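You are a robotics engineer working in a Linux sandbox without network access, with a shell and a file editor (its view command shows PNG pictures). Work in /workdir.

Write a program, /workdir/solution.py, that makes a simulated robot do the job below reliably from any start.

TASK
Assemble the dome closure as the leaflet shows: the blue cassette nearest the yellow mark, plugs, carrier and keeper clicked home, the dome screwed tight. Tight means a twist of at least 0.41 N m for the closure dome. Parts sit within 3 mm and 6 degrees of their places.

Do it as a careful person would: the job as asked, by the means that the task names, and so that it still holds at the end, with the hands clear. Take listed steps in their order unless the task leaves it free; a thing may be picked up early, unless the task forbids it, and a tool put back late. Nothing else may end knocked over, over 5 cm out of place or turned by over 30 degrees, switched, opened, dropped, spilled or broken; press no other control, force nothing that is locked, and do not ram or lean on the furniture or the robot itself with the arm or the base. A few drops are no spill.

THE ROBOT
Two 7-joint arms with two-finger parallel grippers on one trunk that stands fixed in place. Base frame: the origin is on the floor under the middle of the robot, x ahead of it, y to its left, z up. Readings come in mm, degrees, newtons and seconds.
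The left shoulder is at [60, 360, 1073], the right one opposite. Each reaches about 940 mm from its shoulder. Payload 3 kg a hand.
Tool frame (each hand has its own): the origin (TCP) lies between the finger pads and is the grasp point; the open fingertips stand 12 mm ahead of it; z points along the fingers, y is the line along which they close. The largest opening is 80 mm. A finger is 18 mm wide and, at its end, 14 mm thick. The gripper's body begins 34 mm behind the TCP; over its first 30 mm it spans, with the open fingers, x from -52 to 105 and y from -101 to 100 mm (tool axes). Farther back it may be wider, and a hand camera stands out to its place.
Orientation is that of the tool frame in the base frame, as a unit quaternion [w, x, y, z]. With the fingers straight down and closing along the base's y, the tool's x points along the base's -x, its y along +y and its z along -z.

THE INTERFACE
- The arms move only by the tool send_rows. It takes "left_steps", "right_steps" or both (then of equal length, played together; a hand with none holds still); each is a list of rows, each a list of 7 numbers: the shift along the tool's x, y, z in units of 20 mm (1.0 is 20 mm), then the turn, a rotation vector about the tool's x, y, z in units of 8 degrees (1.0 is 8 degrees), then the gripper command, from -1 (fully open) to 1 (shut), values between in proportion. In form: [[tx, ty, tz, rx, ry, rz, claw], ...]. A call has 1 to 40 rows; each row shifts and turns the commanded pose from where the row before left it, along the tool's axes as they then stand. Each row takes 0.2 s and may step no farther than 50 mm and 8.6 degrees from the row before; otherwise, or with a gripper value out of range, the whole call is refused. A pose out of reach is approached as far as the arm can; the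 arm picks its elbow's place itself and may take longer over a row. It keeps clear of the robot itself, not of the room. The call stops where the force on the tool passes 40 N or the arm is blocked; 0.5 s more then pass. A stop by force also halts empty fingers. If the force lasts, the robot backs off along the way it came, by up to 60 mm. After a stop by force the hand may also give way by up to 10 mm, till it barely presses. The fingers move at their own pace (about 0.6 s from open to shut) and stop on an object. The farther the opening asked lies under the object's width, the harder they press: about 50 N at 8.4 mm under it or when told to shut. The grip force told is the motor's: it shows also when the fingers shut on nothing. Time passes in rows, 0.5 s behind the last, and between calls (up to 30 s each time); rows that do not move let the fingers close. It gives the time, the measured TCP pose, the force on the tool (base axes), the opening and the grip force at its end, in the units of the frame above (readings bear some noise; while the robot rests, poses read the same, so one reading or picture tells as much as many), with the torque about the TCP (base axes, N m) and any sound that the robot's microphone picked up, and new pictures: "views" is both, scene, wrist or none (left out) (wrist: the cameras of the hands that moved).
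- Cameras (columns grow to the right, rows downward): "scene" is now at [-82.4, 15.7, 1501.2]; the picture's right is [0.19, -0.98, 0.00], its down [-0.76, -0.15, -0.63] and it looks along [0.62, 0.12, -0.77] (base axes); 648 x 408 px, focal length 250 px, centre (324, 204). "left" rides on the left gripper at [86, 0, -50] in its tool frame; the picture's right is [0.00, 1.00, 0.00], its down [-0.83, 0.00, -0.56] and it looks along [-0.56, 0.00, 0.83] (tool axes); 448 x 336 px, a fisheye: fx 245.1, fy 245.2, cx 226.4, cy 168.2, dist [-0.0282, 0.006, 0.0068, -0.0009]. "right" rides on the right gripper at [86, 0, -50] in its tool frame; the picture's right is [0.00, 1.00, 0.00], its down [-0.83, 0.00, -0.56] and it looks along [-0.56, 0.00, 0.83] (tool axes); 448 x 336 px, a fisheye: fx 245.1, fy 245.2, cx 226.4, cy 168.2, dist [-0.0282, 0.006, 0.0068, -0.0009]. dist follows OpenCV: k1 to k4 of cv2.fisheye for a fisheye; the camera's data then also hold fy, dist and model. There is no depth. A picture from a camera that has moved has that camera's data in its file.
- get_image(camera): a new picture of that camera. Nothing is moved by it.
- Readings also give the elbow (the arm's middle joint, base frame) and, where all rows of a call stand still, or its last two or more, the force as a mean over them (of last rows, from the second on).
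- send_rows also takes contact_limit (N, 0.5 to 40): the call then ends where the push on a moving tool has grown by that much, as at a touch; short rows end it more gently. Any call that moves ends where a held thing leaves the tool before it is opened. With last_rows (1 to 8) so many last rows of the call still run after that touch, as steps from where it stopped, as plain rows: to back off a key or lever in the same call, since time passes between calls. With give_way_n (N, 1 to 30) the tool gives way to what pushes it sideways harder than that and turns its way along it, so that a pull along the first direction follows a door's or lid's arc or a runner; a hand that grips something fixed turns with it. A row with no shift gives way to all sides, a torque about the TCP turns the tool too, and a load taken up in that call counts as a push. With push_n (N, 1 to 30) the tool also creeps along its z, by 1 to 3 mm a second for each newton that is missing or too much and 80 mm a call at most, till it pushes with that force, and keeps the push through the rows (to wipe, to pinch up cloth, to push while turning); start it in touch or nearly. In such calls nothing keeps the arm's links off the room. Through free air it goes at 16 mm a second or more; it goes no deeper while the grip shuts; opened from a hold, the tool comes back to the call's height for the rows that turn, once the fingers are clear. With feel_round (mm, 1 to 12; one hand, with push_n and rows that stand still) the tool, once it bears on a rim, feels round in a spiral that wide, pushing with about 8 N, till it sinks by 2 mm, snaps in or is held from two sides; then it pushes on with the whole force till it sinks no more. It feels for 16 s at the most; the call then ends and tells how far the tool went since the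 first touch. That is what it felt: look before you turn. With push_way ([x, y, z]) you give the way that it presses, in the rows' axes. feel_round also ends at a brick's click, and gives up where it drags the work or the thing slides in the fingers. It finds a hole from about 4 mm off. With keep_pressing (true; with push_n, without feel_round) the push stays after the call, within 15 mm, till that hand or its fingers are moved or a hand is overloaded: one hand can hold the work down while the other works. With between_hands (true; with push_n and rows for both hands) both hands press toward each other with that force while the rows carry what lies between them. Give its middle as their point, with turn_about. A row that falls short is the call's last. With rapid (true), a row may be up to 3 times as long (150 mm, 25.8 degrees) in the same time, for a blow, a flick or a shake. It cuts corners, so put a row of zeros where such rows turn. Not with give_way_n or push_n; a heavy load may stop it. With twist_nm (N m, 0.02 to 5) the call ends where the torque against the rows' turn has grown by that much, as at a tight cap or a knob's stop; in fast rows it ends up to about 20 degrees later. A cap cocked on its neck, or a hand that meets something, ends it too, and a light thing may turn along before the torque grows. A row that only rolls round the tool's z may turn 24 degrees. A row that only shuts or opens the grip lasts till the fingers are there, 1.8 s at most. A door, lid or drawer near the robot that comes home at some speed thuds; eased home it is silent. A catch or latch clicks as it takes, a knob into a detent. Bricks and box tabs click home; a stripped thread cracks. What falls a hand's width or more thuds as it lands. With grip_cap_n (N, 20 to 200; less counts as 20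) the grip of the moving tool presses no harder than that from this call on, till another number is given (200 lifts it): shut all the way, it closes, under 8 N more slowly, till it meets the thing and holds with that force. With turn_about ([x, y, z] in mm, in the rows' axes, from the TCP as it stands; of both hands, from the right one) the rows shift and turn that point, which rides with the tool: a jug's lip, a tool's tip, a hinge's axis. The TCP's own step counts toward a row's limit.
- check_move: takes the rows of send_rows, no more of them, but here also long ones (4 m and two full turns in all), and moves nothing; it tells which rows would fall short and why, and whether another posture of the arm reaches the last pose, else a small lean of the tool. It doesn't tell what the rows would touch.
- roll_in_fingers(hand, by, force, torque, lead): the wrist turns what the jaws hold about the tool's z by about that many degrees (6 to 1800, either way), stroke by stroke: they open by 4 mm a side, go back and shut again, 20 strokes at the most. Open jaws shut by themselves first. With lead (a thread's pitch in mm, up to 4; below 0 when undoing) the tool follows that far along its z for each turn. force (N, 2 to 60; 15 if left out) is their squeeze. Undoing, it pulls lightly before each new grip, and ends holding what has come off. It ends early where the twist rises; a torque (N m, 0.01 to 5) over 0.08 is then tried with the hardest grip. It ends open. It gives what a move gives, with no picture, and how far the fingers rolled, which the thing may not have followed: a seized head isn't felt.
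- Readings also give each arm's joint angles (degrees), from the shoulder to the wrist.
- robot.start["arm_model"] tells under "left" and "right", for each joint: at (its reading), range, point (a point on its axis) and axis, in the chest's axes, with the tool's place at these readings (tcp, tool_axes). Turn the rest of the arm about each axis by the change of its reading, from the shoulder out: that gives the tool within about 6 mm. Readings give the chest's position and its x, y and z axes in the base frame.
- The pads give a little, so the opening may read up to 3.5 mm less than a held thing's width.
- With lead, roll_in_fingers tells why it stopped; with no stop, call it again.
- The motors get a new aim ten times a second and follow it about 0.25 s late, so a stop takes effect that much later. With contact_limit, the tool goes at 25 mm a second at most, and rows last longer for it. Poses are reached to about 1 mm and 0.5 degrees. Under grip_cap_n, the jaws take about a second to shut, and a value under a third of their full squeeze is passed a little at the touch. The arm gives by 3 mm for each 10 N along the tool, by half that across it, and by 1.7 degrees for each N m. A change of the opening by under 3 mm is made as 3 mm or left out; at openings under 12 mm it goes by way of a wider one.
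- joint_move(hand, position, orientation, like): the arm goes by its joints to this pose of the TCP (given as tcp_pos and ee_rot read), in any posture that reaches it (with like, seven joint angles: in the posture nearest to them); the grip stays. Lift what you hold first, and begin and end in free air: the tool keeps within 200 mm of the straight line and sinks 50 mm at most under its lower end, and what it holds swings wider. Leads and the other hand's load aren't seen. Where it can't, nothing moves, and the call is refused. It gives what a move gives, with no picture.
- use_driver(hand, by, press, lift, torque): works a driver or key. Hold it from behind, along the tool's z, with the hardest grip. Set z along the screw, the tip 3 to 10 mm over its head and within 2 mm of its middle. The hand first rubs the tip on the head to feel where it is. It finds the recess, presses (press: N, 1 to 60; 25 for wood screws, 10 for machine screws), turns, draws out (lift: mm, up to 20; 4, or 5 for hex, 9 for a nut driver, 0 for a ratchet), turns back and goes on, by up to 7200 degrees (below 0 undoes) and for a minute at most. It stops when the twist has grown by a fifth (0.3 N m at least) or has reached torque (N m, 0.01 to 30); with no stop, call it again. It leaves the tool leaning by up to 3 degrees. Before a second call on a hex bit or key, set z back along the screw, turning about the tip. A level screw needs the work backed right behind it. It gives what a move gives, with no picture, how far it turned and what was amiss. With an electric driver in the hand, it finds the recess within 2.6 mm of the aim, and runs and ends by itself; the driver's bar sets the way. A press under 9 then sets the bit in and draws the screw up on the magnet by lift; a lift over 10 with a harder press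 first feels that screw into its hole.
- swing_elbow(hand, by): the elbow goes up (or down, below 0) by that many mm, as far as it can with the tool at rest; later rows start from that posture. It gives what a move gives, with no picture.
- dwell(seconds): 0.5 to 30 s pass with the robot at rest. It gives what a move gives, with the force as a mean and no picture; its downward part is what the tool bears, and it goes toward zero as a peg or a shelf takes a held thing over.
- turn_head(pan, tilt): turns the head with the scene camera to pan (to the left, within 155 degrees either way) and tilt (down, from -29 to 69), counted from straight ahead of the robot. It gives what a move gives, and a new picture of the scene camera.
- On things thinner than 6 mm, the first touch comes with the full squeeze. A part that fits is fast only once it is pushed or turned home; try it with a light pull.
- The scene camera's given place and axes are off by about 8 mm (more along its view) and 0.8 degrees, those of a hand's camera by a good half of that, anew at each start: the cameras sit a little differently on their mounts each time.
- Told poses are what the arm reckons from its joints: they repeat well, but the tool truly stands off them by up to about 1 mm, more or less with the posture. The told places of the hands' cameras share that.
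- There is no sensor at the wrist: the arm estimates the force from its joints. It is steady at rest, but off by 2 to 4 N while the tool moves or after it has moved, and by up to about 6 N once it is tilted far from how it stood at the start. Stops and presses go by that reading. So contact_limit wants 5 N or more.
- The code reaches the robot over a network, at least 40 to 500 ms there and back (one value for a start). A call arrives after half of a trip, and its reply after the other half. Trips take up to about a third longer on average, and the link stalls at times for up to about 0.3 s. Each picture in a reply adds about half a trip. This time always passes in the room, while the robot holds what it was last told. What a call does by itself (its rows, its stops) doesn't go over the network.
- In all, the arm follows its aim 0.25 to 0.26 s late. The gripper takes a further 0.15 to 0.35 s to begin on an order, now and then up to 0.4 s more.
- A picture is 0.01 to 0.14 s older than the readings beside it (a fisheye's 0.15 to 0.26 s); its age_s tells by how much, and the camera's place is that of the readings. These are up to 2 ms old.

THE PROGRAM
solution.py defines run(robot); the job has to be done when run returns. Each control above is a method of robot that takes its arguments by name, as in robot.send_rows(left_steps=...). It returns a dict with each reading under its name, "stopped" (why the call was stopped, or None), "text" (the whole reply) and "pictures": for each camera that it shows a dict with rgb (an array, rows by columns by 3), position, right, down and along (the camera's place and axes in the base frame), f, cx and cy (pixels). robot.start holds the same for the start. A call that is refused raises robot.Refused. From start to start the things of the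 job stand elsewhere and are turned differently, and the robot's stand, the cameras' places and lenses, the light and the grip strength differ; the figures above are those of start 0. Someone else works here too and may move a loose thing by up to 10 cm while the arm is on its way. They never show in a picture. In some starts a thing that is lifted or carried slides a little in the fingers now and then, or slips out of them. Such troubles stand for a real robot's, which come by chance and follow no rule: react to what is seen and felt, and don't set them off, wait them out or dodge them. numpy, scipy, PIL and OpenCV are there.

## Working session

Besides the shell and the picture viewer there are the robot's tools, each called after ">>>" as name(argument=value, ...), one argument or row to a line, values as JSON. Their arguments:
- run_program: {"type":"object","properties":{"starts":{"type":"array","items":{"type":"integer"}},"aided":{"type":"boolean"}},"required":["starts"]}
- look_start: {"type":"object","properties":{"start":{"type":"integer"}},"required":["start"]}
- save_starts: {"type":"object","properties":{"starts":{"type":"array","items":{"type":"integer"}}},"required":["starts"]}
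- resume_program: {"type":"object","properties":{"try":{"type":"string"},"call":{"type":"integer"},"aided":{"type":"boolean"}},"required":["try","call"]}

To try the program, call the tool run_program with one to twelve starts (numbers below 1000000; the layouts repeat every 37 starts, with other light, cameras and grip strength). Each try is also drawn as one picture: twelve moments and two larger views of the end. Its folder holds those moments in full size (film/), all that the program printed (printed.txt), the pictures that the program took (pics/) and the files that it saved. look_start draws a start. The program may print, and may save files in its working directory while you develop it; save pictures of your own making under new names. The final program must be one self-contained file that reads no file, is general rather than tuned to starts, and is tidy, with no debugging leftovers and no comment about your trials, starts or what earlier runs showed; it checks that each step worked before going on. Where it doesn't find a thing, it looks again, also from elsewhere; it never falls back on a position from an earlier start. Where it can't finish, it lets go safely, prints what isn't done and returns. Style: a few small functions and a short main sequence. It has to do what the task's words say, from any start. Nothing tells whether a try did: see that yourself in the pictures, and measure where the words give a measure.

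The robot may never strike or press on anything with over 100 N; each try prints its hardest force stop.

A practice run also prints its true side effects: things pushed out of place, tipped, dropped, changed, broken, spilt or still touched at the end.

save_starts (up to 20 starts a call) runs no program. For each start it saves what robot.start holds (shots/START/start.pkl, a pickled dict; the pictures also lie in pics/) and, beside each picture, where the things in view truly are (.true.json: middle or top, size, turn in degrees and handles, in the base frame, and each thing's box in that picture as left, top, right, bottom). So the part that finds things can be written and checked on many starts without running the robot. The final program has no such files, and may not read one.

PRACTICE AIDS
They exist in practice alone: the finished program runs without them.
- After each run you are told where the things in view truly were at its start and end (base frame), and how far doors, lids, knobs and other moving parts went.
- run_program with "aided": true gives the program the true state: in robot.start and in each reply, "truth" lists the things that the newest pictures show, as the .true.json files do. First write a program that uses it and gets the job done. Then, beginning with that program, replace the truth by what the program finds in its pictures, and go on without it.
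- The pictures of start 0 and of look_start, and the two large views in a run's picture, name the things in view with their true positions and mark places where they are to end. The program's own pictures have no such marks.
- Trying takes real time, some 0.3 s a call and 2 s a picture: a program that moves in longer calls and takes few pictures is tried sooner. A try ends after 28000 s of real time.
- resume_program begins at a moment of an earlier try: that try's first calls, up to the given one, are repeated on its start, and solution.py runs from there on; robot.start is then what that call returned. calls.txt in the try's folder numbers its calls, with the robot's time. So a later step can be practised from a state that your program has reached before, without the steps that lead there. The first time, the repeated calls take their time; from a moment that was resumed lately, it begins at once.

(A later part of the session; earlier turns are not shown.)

```bash
cd /workdir/dev; ls; wc -l p[0-9]*.py; cat build.sh; cat p00_head.py p10_geom.py p20_parts.py
```

```text
build.sh
c1.py
c2.py
c3.py
cl.py
e1.py
e2.py
e3.py
e4.py
ed.py
f1.py
f2.py
f3.py
f4.py
f5.py
f6.py
fake.py
h1.py
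h2.py
h3.py
h4.py
kin0.py
lg.py
lib0.py
load.py
m1.pkl
m1.py
m2.py
m3.pkl
m3.py
m4.py
m5.py
meas.py
mkres.py
mksv.py
o.sh
p00_head.py
p10_geom.py
p20_parts.py
p30_vision.py
p40_arm.py
p50_plan.py
p55_find.py
p60_bench.py
p70_steps.py
p80_screw.py
pv.py
q1.py
q2.py
rp.py
sh2.py
sheet.py
surveys.pkl
sv.py
sv2.py
t1.py
t10.py
t11.py
t12.py
t13.py
t2.py
t3.py
t4.py
t5.py
t6.py
t7.py
t8.py
t9.py
u1.py
u2.py
u3.py
u4.py
u5.py
u6.py
u7.py
u8.py
u9.py
v1.py
v2.py
v3.py
v4.py
v5.py
v6.py
vis0.py
w1.py
w10.py
w11.py
w12.py
w13.py
w2.py
w3.py
w4.py
w5.py
w6.py
w7.py
w8.py
w9.py
x1.py
x2.py
x3.py
x4.py
x5.py
x6.py
x_chaos.py
x_lab.py
x_lib.py
x_log.py
x_res.py
x_truth.py
   14 p00_head.py
  161 p10_geom.py
   47 p20_parts.py
  170 p30_vision.py
  237 p40_arm.py
  190 p50_plan.py
  113 p55_find.py
  126 p60_bench.py
  290 p70_steps.py
  120 p80_screw.py
 1468 total
#!/bin/bash
# build.sh [extra files]  -> solution.py
cd /workdir/dev; cat p[0-9]*.py "$@" > ../solution.py; python -m py_compile ../solution.py && rm -rf ../__pycache__
"""Assembles the dome closure: ring, plugs, carrier, cassettes, keeper, dome."""
from collections import namedtuple
from contextlib import suppress
from copy import copy
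from functools import cached_property, lru_cache, reduce
from itertools import islice, permutations, product
from operator import itemgetter

import cv2
import numpy as np
from scipy.fft import irfft2, rfft2
from scipy.spatial.transform import Rotation


# ---------------------------------------------------------------- geometry
# Lengths are in mm, angles in degrees; a pose is a 4 x 4 matrix.

TABLE = 740.0
UP = np.array([0.0, 0.0, 1.0])
inv = np.linalg.inv


def unit(v):
    v = np.asarray(v, float)
    return v / np.maximum(np.linalg.norm(v, axis=-1, keepdims=True), 1e-9)


def shift(x=0.0, y=0.0, z=0.0):
    pose = np.eye(4)
    pose[:3, 3] = x, y, z
    return pose


def turn(x=0.0, y=0.0, z=0.0):
    pose = np.eye(4)
    pose[:3, :3] = cv2.Rodrigues(np.radians([float(x), float(y), float(z)]))[0]
    return pose


def nudge(six):
    return shift(*six[:3]) @ turn(*six[3:6])


def turn_between(a, b):
    """Rotation vector that takes pose a to pose b, in a's axes."""
    return Rotation.from_matrix(a[:3, :3].T @ b[:3, :3]).as_rotvec(degrees=True)


def apply(pose, points):
    return np.asarray(points, float) @ pose[:3, :3].T + pose[:3, 3]


def lifted(pose, height):
    return shift(z=height) @ pose


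def apart(a, b):
    """How far poses differ, with a degree counted as 2 mm."""
    return np.linalg.norm((a - b)[..., :3, :] * [81, 81, 81, 1], axis=(-2, -1))


def lean(pose):
    """How far a tool's fingers are from pointing straight down."""
    return np.degrees(np.arccos(np.clip(-pose[..., 2, 2], -1, 1)))


def box(x0, x1, y0, y1, z0, z1, solid=True, seen=True):
    low, high = np.array([x0, y0, z0], float), np.array([x1, y1, z1], float)
    return Block(False, (low + high) / 2, np.abs(high - low) / 2, solid, seen)


def cyl(r, z0, z1, x=0.0, y=0.0, solid=True, seen=True):
    return Block(True, np.array([x, y, (z0 + z1) / 2]), np.array([r, r, (z1 - z0) / 2]), solid, seen)


Block = namedtuple("Block", "round mid half solid seen")


class Shape:
    """Boxes and upright cylinders, added or cut away in turn; 'seen' ones give edges to match."""

    def __init__(self, *blocks):
        self.blocks = blocks
        low = np.min([b.mid - b.half for b in blocks], axis=0)
        high = np.max([b.mid + b.half for b in blocks], axis=0)
        self.mid, self.half = (low + high) / 2, (high - low) / 2
        self.cell = max(self.half.max() / 14, 1.2)

    def distance(self, points):
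        result = np.full(points.shape[:-1], 1e6)
        for b in self.blocks:
            d = np.abs(points - b.mid)
            if b.round:
                parts = [np.hypot(d[..., 0], d[..., 1]) - b.half[0], d[..., 2] - b.half[2]]
            else:
                parts = [d[..., i] - b.half[i] for i in range(3)]
            d = np.sqrt(sum(np.maximum(p, 0) ** 2 for p in parts)) + np.minimum(reduce(np.maximum, parts), 0)
            result = np.minimum(result, d) if b.solid else np.maximum(result, -d)
        return result

    def _spread(self, length):
        n = max(int(length / min(0.8 * self.cell, 2.5)), 1)
        return (np.arange(n) + 0.5) / n * 2 - 1

    @cached_property
    def creases(self):
        """Points on the sharp outer edges, and the edges' directions there."""
        points, ways = [], []
        for b in (b for b in self.blocks if b.seen):
            if b.round:
                for end, a in product((-1, 1), np.pi * self._spread(2 * np.pi * b.half[0])):
                    points.append(b.mid + b.half * [np.cos(a), np.sin(a), end])
                    ways.append([-np.sin(a), np.cos(a), 0])
                continue
            for axis, s, t in product(range(3), (-1, 1), (-1, 1)):
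                for u in self._spread(2 * b.half[axis]):
                    points.append(b.mid + b.half * np.roll([u, s, t], axis))
                    ways.append(np.eye(3)[axis])
        points, ways = np.array(points), np.array(ways)
        a = unit(np.cross(ways, UP) + np.abs(ways[:, 2:]) * [1, 0, 0])
        b = np.cross(ways, a)
        filled = sum(self.distance(points + 0.2 * (s * a + t * b)) < 0 for s, t in product((-1, 1), repeat=2))
        return points[filled == 1], ways[filled == 1]

    @cached_property
    def skin(self):
        """Points on the solid blocks' edges and flanks, for finding collisions."""
        points = []
        for b in (b for b in self.blocks if b.solid):
            if b.round:
                angles, heights = np.arange(24) * np.pi / 12, np.linspace(-1, 1, 2 + int(b.half[2] / 10))
                points += [b.mid + b.half * [np.cos(a), np.sin(a), h] for a, h in product(angles, heights)]
            else:
                points += [b.mid + b.half * np.roll([u, s, t], axis) for axis, s, t in product(range(3), (-1, 1), (-1, 1))
                           for u in np.linspace(-1, 1, 3 + int(b.half[axis] / 5))]
        return np.array(points)

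    @cached_property
    def cloud(self):
        """Points that lie densely over the whole surface, for drawing silhouettes."""
        grid = np.stack(np.meshgrid(*(np.linspace(m - h, m + h, 2 + int(3 * h / self.cell))
                                      for m, h in zip(self.mid, self.half - 0.2))), -1).reshape(-1, 3)
        return grid[np.abs(self.distance(grid) / self.cell + 0.4) < 0.4]

    def gap(self, pose, other, other_pose, enough=40.0):
        """The distance to another shape (below 0 where they overlap), counted up to 'enough'."""
        result, relative = enough, inv(other_pose) @ pose
        for a, b, a_in_b in ((self, other, relative), (other, self, inv(relative))):
            points = apply(a_in_b, a.skin)
            near = (np.abs(points - b.mid) < b.half + result).all(1)
            result = b.distance(points[near]).min(initial=result)
        return result

    def outline(self, eye):
        """The creases, and the cylinders' flanks as seen from the eye."""
        points, ways = map(list, self.creases)
        for b in (b for b in self.blocks if b.round and b.solid and b.seen):
            d = eye[:2] - b.mid[:2]
            if np.hypot(*d) > 1.05 * b.half[0]:
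                for side, u in product((-1, 1), self._spread(2 * b.half[2])):
                    a = np.arctan2(d[1], d[0]) + side * np.arccos(b.half[0] / np.hypot(*d))
                    points.append(b.mid + b.half * [np.cos(a), np.sin(a), u])
                    ways.append(UP)
        return np.array(points), np.array(ways)

    def crossed(self, starts, ways, reach):
        """Whether each ray passes through the shape within its reach."""
        ways = np.where(np.abs(ways) < 1e-9, 1e-9, ways)
        a, b = (self.mid - self.half - starts) / ways, (self.mid + self.half - starts) / ways
        enter = np.maximum(np.minimum(a, b).max(1), 0)
        leave = np.minimum(np.maximum(a, b).min(1), reach)
        hit = enter < leave
        depth = enter[hit, None] + (leave - enter)[hit, None] * np.linspace(0.02, 1, 40) ** 1.6
        hit[hit] = (self.distance(starts[hit, None] + depth[..., None] * ways[hit, None]) < -0.12).any(1)
        return hit


# ---------------------------------------------------------------- the parts
# Each part's frame has its origin under its middle and stands as the part is assembled.
# The base's lugs lie along its x; its yellow mark is on the -y side.

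BASE = Shape(
    cyl(45, 0, 16, seen=False), cyl(53, 16, 23.6, seen=False), cyl(42, 23.6, 42, seen=False),
    box(-57, 57, -11, 11, 4, 23.6, seen=False), box(-93, 93, -11, 11, 4, 23.6),
    cyl(3.9, 4, 23.6, x=82.1, solid=False), cyl(3.9, 4, 23.6, x=-82.1, solid=False),
    cyl(40, 42, 44.3), box(-32.2, 32.2, -18.2, 18.2, 44.3, 52), box(-30.5, 30.5, -16.5, 16.5, 44.3, 52, solid=False),
    *(cyl(r, 44.3, 51.2, y=y, solid=r > 8) for y in (-29, 29) for r in (9.2, 7.2)))
RING = Shape(cyl(49, 0, 8), cyl(42.9, 0, 8, solid=False))
PLUG = Shape(cyl(6, 0, 7.9), cyl(7.95, 7.9, 21.5))
CARRIER = Shape(box(-29, 29, -15, 15, 0, 67.6), box(-21.1, 21.1, -15, 15, 9.5, 67.6, solid=False))
CASSETTE = Shape(box(-24.5, 24.5, -3, 3, 0, 79.8))
KEEPER = Shape(box(-27.9, 27.9, -15.4, 15.4, 0, 13.7))
DOME = Shape(cyl(47, 0, 116), cyl(43.7, 0, 112, solid=False), cyl(47, 116, 118, seen=False),
             cyl(41, 118, 125, seen=False), cyl(31, 125, 130, seen=False), cyl(21.9, 130, 144))
STAND = Shape(box(-36, 36, -64, 64, 0, 8), *(box(-28.2, 28.2, y - 6.5, y + 6.5, 8, 26) for y in (-42, 0, 42)))
LEAFLET = Shape(box(-210.3, 210.3, 0, 2, 3.5, 306.5), box(-210, 210, 2, 80, 40, 290, seen=False),
                *(box(-201, 201, 0, 0.5, z, z + 87, solid=False) for z in (11.5, 99.5, 187.5)))

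# The edges of one finger that its hand's camera sees, from the face of its pad.
FINGER_EDGES = np.array([
    [8.59, 1.01, 9.23, 8.69, 8.01, 9.28], [8.79, 9.48, -4.5, 8.55, 9.47, 8.49],
    [-8.93, 1.0, -5.83, -9.05, 6.99, -5.91], [7.0, 8.13, -6.32, -7.0, 8.12, -6.31],
    [8.84, 9.2, -8.18, 9.8, 15.78, -19.65], [8.74, 14.31, 8.0, 8.73, 14.47, -3.99],
    [9.22, 16.03, -7.35, 9.74, 24.23, -20.49], [-9.46, 9.18, -8.14, -10.39, 14.56, -17.22]]).reshape(-1, 2, 3)
CAMERA_MOUNT = shift(86, 0, -50.6) @ turn(y=-34.2) @ turn(z=90)


class Fingers(Shape):
    """A hand's fingers and body, in its tool frame."""

    def __init__(self, opening):
        self.pad = opening / 2
        steps = ((0, 15.5, -7, 12.2), (7, 22, -16, -7), (11, 27, -36, -16))
        super().__init__(box(-22, 22, -103, 103, -110, -33),
                         *(box(-10, 10, s * (self.pad + a - 0.5), s * (self.pad + b), z0, z1)
                           for s in (-1, 1) for a, b, z0, z1 in steps))

    def outline(self, eye):
        ends = FINGER_EDGES + [0, self.pad, 0]
        a, b = np.concatenate([ends, ends * [1, -1, 1]]).transpose(1, 0, 2)
        t = np.linspace(0, 1, 10)[:, None, None]
        return (a + t * (b - a)).reshape(-1, 3), np.tile(unit(b - a), (10, 1))
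```

```bash
cd /workdir/dev; cat p30_vision.py p55_find.py
```

```text
# ---------------------------------------------------------------- measuring poses in pictures

CREASE = 0.3
Fit = namedtuple("Fit", "pose quality count")


def sample(image, pixels, how=cv2.INTER_CUBIC):
    p = np.atleast_2d(*np.clip(np.moveaxis(pixels, -1, 0), -1e4, 1e4).astype(np.float32))
    return cv2.remap(image, *p, how, borderMode=cv2.BORDER_REPLICATE)


def tints(rgb):
    """Each pixel's lightness, redness and blueness against the table's, which is warmer than the hand's grey."""
    values = np.log(rgb + 4) @ np.float32([[1 / 12, 1, 0], [1 / 12, -1, -1], [1 / 12, 0, 1]])
    tan = np.median(values[-8:-2, 150:300], (0, 1)) + np.float32([0, 0.11, -0.17])
    for reach in (0.12, 0.06):
        near = (np.linalg.norm((values - tan)[..., 1:], axis=2) < reach) & (values[..., 0] > tan[0] - 0.2)
        tan = np.median(values[near], 0) if near.sum() > 1000 else tan
    return np.maximum(values - tan, np.float32([-0.3, -9, -9]))


class View:
    """A hand camera's picture with its pose, and the shapes (with their poses) that may hide things in it."""

    def __init__(self, picture, pose, blockers=()):
        self.lens, self.pose, self.eye, self.blockers = picture, pose, pose[:3, 3], list(blockers)
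        self.rgb = cv2.GaussianBlur(picture["rgb"].astype(np.float32), (0, 0), 0.7)
        self.tints = tints(self.rgb)

    def toward(self, thing, *blockers):
        """This view, with all the other things as blockers too."""
        view = copy(self)
        view.blockers = [*self.blockers, *blockers, *((t.shape, t.pose) for t in thing.others)]
        return view

    def project(self, points):
        lens, c = self.lens, (points - self.eye) @ self.pose[:3, :3]
        r = np.hypot(c[..., 0], c[..., 1])
        angle = np.arctan2(r, c[..., 2])
        scale = angle * np.polyval([*lens["dist"][::-1], 1], np.minimum(angle, 1.5) ** 2) / np.maximum(r, 1e-9)
        return c[..., :2] * scale[..., None] * [lens["f"], lens["fy"]] + [lens["cx"], lens["cy"]]

    def shows(self, pixels):
        middle = np.array(self.rgb.shape[1::-1]) / 2
        return (np.abs(pixels - middle) < middle - 4).all(-1) & (np.linalg.norm(pixels - middle, axis=-1) < 240)

    def likeness(self, points, *colours):
        """How much the picture has one of these colours where the points lie, from 0 to 1."""
        seen, best = sample(self.tints, self.project(points)), 0
        for colour in colours:
            scale = np.minimum(np.linalg.norm(seen, axis=-1), 0.6 * np.linalg.norm(colour)) if any(colour) else 0.15
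            best = np.maximum(best, 1 / (1 + (np.linalg.norm(seen - colour, axis=-1) / (scale + 1e-6)) ** 4))
        return best

    def hidden(self, points, blockers):
        ways, reach = unit(self.eye - points), np.linalg.norm(self.eye - points, axis=1)
        result = np.zeros(len(points), bool)
        for shape, pose in blockers:
            result |= shape.crossed(apply(inv(pose), points), ways @ pose[:3, :3], reach)
        return result

    @cached_property
    def depths(self):
        """Roughly how far each pixel sees before one of the known things is in the way."""
        result = np.full(self.rgb.shape[:2], 1e4, np.float32)
        for shape, pose in self.blockers:
            points = apply(pose, shape.cloud)
            pixels, far = self.project(points), np.linalg.norm(points - self.eye, axis=1)
            keep = self.shows(pixels)
            if keep.any():
                own = np.full_like(result, 1e4)
                np.minimum.at(own, tuple(pixels[keep].astype(int).T[::-1]), np.float32(far[keep]))
                dot = int(shape.cell * self.lens["f"] / np.median(far[keep]) * 0.45) * 2 + 3
                result = np.minimum(result, cv2.erode(own, np.ones((dot, dot))))
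        return result

    def sees(self, points):
        pixels = self.project(points)
        return self.shows(pixels) & (sample(self.depths, pixels, cv2.INTER_NEAREST) > np.linalg.norm(points - self.eye, axis=-1))

    def edges(self, shape, pose):
        """The shape's visible edge points (in its frame), their pixels, the edges' normals there, and their weights.

        An edge counts for less where it is foreshortened, and where it is only a crease within the outline.
        """
        eye = apply(inv(pose), self.eye)
        points, ways = shape.outline(eye)
        pixels, rays = self.project(apply(pose, points)), unit(points - eye)
        along = self.project(apply(pose, points + 0.1 * ways)) - pixels
        keep, weights = self.shows(pixels), np.ones(len(points))
        if not isinstance(shape, Fingers):
            keep[keep] = ~self.hidden(apply(pose, points[keep]), [(shape, pose), *self.blockers])
            weights = np.linalg.norm(np.cross(ways, rays), axis=1) * np.where(shape.distance(points + rays) < 0, CREASE, 1)
        return points[keep], pixels[keep], unit(along[keep])[:, ::-1] * [-1, 1], weights[keep]

    def contrast(self, pixels, normals, span):
        """Colour change per pixel along each normal, at half-pixel offsets within the span."""
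        offsets = np.arange(-2 * span - 1, 2 * span + 2) / 2
        line = pixels[:, None] + offsets[:, None] * normals[:, None]
        side = normals[:, None, ::-1] * [1, -1]
        profile = sum(sample(self.rgb, line + k * side) for k in (-1, 0, 1)) / 3
        return offsets[1:-1], np.linalg.norm(profile[:, 2:] - profile[:, :-2], axis=2)


def nearest_edges(offsets, contrast, reach):
    """For each profile, the offset of the likeliest edge and a weight for its strength."""
    before, at, after = contrast[:, :-2], contrast[:, 1:-1], contrast[:, 2:]
    score = at / (at + 15) * ((at > before) & (at >= after)) * np.exp(-0.5 * (offsets[1:-1] / reach) ** 2)
    pick = np.arange(len(score)), score.argmax(1)
    a, b, c = before[pick], at[pick], after[pick]
    fine = np.clip(0.25 * (a - c) / np.minimum(a - 2 * b + c, -1e-6), -0.25, 0.25)
    return offsets[1:-1][pick[1]] + fine, b ** 2 / (b ** 2 + 10 ** 2) * (score[pick] > 0)


def linearise(sights, place, x, span):
    """Contrast profiles across the model's edges, how each edge moves with the six freedoms, and its share."""
    profiles, slopes, shares = [], [], []
    for view, shape, offset in sights:
        points, pixels, normals, weights = view.edges(shape, place(x) @ offset)
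        if len(points):
            offsets, contrast = view.contrast(pixels, normals, span)
            moved = [view.project(apply(place(x + 0.01 * d) @ offset, points)) for d in np.eye(6)]
            profiles.append(contrast)
            slopes.append(((np.array(moved) - pixels) * normals).sum(-1).T / 0.01)
            shares += list(weights)
    return (offsets, np.vstack(profiles), np.vstack(slopes), np.divide(shares, sum(shares))) if profiles else None


def best_guess(offsets, contrast, slopes, shares, slack):
    """Of many random displacements, the one that lays the most model edges on picture edges."""
    peaks = cv2.dilate(contrast, np.ones((1, 5))) <= contrast
    score = cv2.GaussianBlur((peaks * contrast / (contrast + 15)).astype(np.float32), (11, 1), 2.2) * 5.5
    rng, best = np.random.default_rng(0), np.zeros(6)
    for spread in (1.0, 0.25):
        tries = best + rng.normal(size=(2500, 6)) * slack * spread * np.linspace(0, 1.3, 2500)[:, None] ** 0.5
        column = np.clip(np.rint((tries @ slopes.T - offsets[0]) * 2).astype(int), 0, len(offsets) - 1)
        total = score[np.arange(len(score)), column] @ shares - 0.004 * ((tries / slack) ** 2).sum(1)
        best = tries[total.argmax()]
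    return best


def refine(sights, pose, frame, slack, search=16, worth=25):
    """Fits a pose to the edges in the sights (view, shape, offset); slack is its doubt along and about frame's axes.

    Neighbouring edge points err alike, so together they count for no more than 'worth' separate ones.
    """
    slack, rest, x = np.array(slack, float), inv(frame) @ pose, np.zeros(6)

    def place(x):
        return frame @ nudge(x) @ rest

    model = linearise(sights, place, x, search) if search else None
    if model:
        x = best_guess(*model, slack)
    for reach in (2.0, 1.3, 0.9, 0.9):
        model = linearise(sights, place, x, 5)
        if not model:
            return Fit(pose, 0.0, 0)
        found, strength = nearest_edges(*model[:2], reach)
        slopes, shares, step = *model[2:], np.zeros(6)
        for _ in range(5):
            weight = min(worth, len(found)) * shares * strength / reach ** 2
            weight /= (1 + ((slopes @ step - found) / (0.6 * reach)) ** 2) ** 2
            normal = slopes.T @ (slopes * weight[:, None]) + np.diag(slack ** -2)
            step = np.linalg.solve(normal, slopes.T @ (weight * found) - x / slack ** 2)
        x = x + step
    agree = np.abs(slopes @ step - found) < 0.8
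    return Fit(place(x), float(shares @ (strength * agree)), len(found))


# ---------------------------------------------------------------- finding things by colour and silhouette

def level_grid(centre, cell, n):
    steps = np.arange(-n, n + 1) * cell
    return centre + np.dstack([*np.meshgrid(steps, steps), np.zeros((2 * n + 1,) * 2)])


def charts(view, thing, grid):
    """Where on the grid the view is free, where it shows the thing's colours, and where the table's."""
    seen = view.sees(grid)
    return seen, view.likeness(grid, *{piece.colour for piece in thing.pieces}) * seen, view.likeness(grid, TAN) * seen


def patches(view, thing, most=3):
    """Points low over the table where the view shows a patch of about the thing's colour and size."""
    size = thing.shape.half.max()
    cell = max(size / 4, 5)
    grid = level_grid([*apply(view.pose, 200 * UP)[:2], TABLE + thing.shape.half.min()], cell, int(520 / cell))
    _, colour, table = charts(view, thing, grid)
    within, around, on_table = (cv2.GaussianBlur(chart, (0, 0), spread * size / cell)
                                for chart, spread in ((colour, 0.7), (colour, 1.4), (table, 1.4)))
    blob = (within - around) * (0.1 + on_table)
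    peaks = (blob >= cv2.dilate(blob, np.ones((7, 7)))) & (blob > 0.003)
    return grid[peaks][np.argsort(-blob[peaks])[:most]]


def silhouette(view, thing, rest, point):
    """The resting pose near the line of sight to the point that fills its colour best, with a score."""
    shape, cell, eye, mid = thing.shape, thing.shape.cell, view.eye, apply(rest, thing.shape.mid)
    centre = eye + (point - eye) * (eye[2] - TABLE - mid[2]) / (eye[2] - point[2])
    seen, colour, table = charts(view, thing, level_grid(centre, cell, 39))
    gains = np.float32([colour - 0.5 * seen, 0.5 * seen - colour + 0.3 * table])
    cloud = np.vstack([apply(offset, piece.shape.cloud) for piece, offset in thing.pieces.items()])
    poses = [shift(*centre[:2], TABLE) @ turn(z=yaw) @ shift(*-mid[:2]) @ rest for yaw in range(0, 360, 12)]
    stencils = np.zeros((len(poses), 2, 53, 53), np.float32)
    for pose, (inside, around) in zip(poses, stencils):
        rays = apply(pose, cloud) - eye
        x, y = (np.rint((eye[i] - centre[i] + rays[:, i] * (centre[2] - eye[2]) / np.minimum(rays[:, 2], -1)) / cell) for i in (0, 1))
        keep = np.maximum(np.abs(x), np.abs(y)) <= 26
        inside[26 + y[keep].astype(int), 26 + x[keep].astype(int)] = 1
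        filled = cv2.dilate(inside, np.ones((3, 3)))
        inside[:], around[:] = cv2.erode(filled, np.ones((3, 3))), cv2.dilate(filled, np.ones((7, 7))) - filled
    stencils /= stencils.sum((2, 3), keepdims=True) + 1
    scores = irfft2((rfft2(gains, (80, 80)) * rfft2(stencils, (80, 80)).conj()).sum(1))[:, :27, :27]
    tops = scores.max((1, 2))
    peaks = [k for k in np.argsort(-tops) if tops[k] >= max(tops[k - 1], tops[(k + 1) % len(tops)], tops.max() - 0.15)]
    return [(tops[k], shift(*(np.array(cv2.minMaxLoc(scores[k])[3]) - 13) * cell) @ poses[k]) for k in peaks[:3]]


def measure(views, thing, pose, slack, frame=None, search=16):
    """Fits the thing, with all that is mounted on it, to the views; its slack counts along the base's axes or frame's."""
    pieces = thing.pieces.items()
    sights = [(view.toward(thing, *((p.shape, pose @ o) for p, o in pieces if p is not piece)), piece.shape, offset)
              for view in views for piece, offset in pieces]
    return refine(sights, pose, shift(*apply(pose, thing.shape.mid)) if frame is None else frame, slack, search)


def guesses(views, thing, rest):
    """Distinct poses in this rest whose silhouettes match in one of the views, with their scores; the best first."""
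    shape, found, kept = thing.shape, [], []
    for view in views:
        for point in patches(view, thing):
            score, pose = silhouette(view, thing, rest, point)[0]
            found += silhouette(view, thing, rest, apply(pose, shape.mid)) if score > 0.3 else []
    for score, pose in sorted(found, key=lambda f: -f[0]):
        middle, end = apply(pose, [shape.mid, shape.mid + shape.half * (UP if thing.kind.likes is ROUND else 1)])
        free = all(t.shape.distance(apply(inv(t.pose), middle)) > 0.7 * shape.half.min() for t in thing.others)
        if free and sum(np.abs(end - k).max() < 3 * shape.cell for k in kept) < 2:
            kept.append(end)
            yield score, pose


def sheet_guesses(views, thing, rest):
    """Likewise for the leaflet: a white sheet that faces the robot, with the table before it."""
    across = range(-195, 196, 65)
    cues = [(apply(rest, list(product(across, [0], (15, 100, 187, 290)))), WHITE, 2),
            (apply(rest, list(product((-230, 230), [0], (60, 150, 240)))), WHITE, -0.5),
            (np.array(list(product(across, [-18], [0]))), TAN, 1)]
    poses = np.array([turn(z=bearing - 90) @ shift(0, far, TABLE) @ turn(z=yaw)
                      for bearing, far, yaw in product(range(-50, 51, 2), range(600, 1150, 25), range(-56, 57, 7))])
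    scores = np.zeros(len(poses))
    for view, (points, colour, weight) in product(views, cues):
        points = points @ poses[:, :3, :3].transpose(0, 2, 1) + poses[:, None, :3, 3]
        scores += weight * np.mean((view.likeness(points, colour) - 0.5) * view.sees(points), axis=1) / len(views)
    return ((scores[k], poses[k] @ rest) for k in np.argsort(-scores))


def candidates(views, thing):
    """The best guesses for each way in which the thing may rest, with their scores; the best first."""
    guess, views = sheet_guesses if thing.shape is LEAFLET else guesses, [view.toward(thing) for view in views]
    return sorted((g for rest in thing.kind.rests + thing.kind.falls for g in islice(guess(views, thing, rest), 10)),
                  key=itemgetter(0), reverse=True)


def find(views, thing):
    """Looks for the thing anywhere within reach in these views; returns whether it is found."""
    fits, doubt, last, poses = [], 1.5 + thing.shape.cell, thing.pose, candidates(views, thing)
    for score, pose in poses + ([] if last is None else [(poses[0][0] if poses else 0, last)]):
        if fits and score < fits[0][0] - 0.3:
            continue
        fit = measure(views, thing, pose, [doubt, doubt, 0.5, 0.3, 0.3, 5])
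        moved = 0 if last is None else min(np.linalg.norm((fit.pose - last)[:2, 3]), 200)
        if fit.quality > 0.4 and fit.pose[0, 3] > 180 and np.hypot(*fit.pose[:2, 3]) < 1150:
            fits.append((score, 0.3 * score + fit.quality + 0.15 * np.log(fit.count) - moved / 1000, fit))
    if fits:
        fit = max(fits, key=lambda f: f[1])[2]
        likes = fit.pose @ np.array([turn(z=a) for a in range(360)] if thing.kind.likes is ROUND else thing.kind.likes)
        like = fit.pose if last is None else min(likes, key=lambda p: np.linalg.norm(turn_between(last, p)))
        note(thing.name, 'found', fit._replace(pose=like), last)
        thing.put(like)
    return bool(fits)
```

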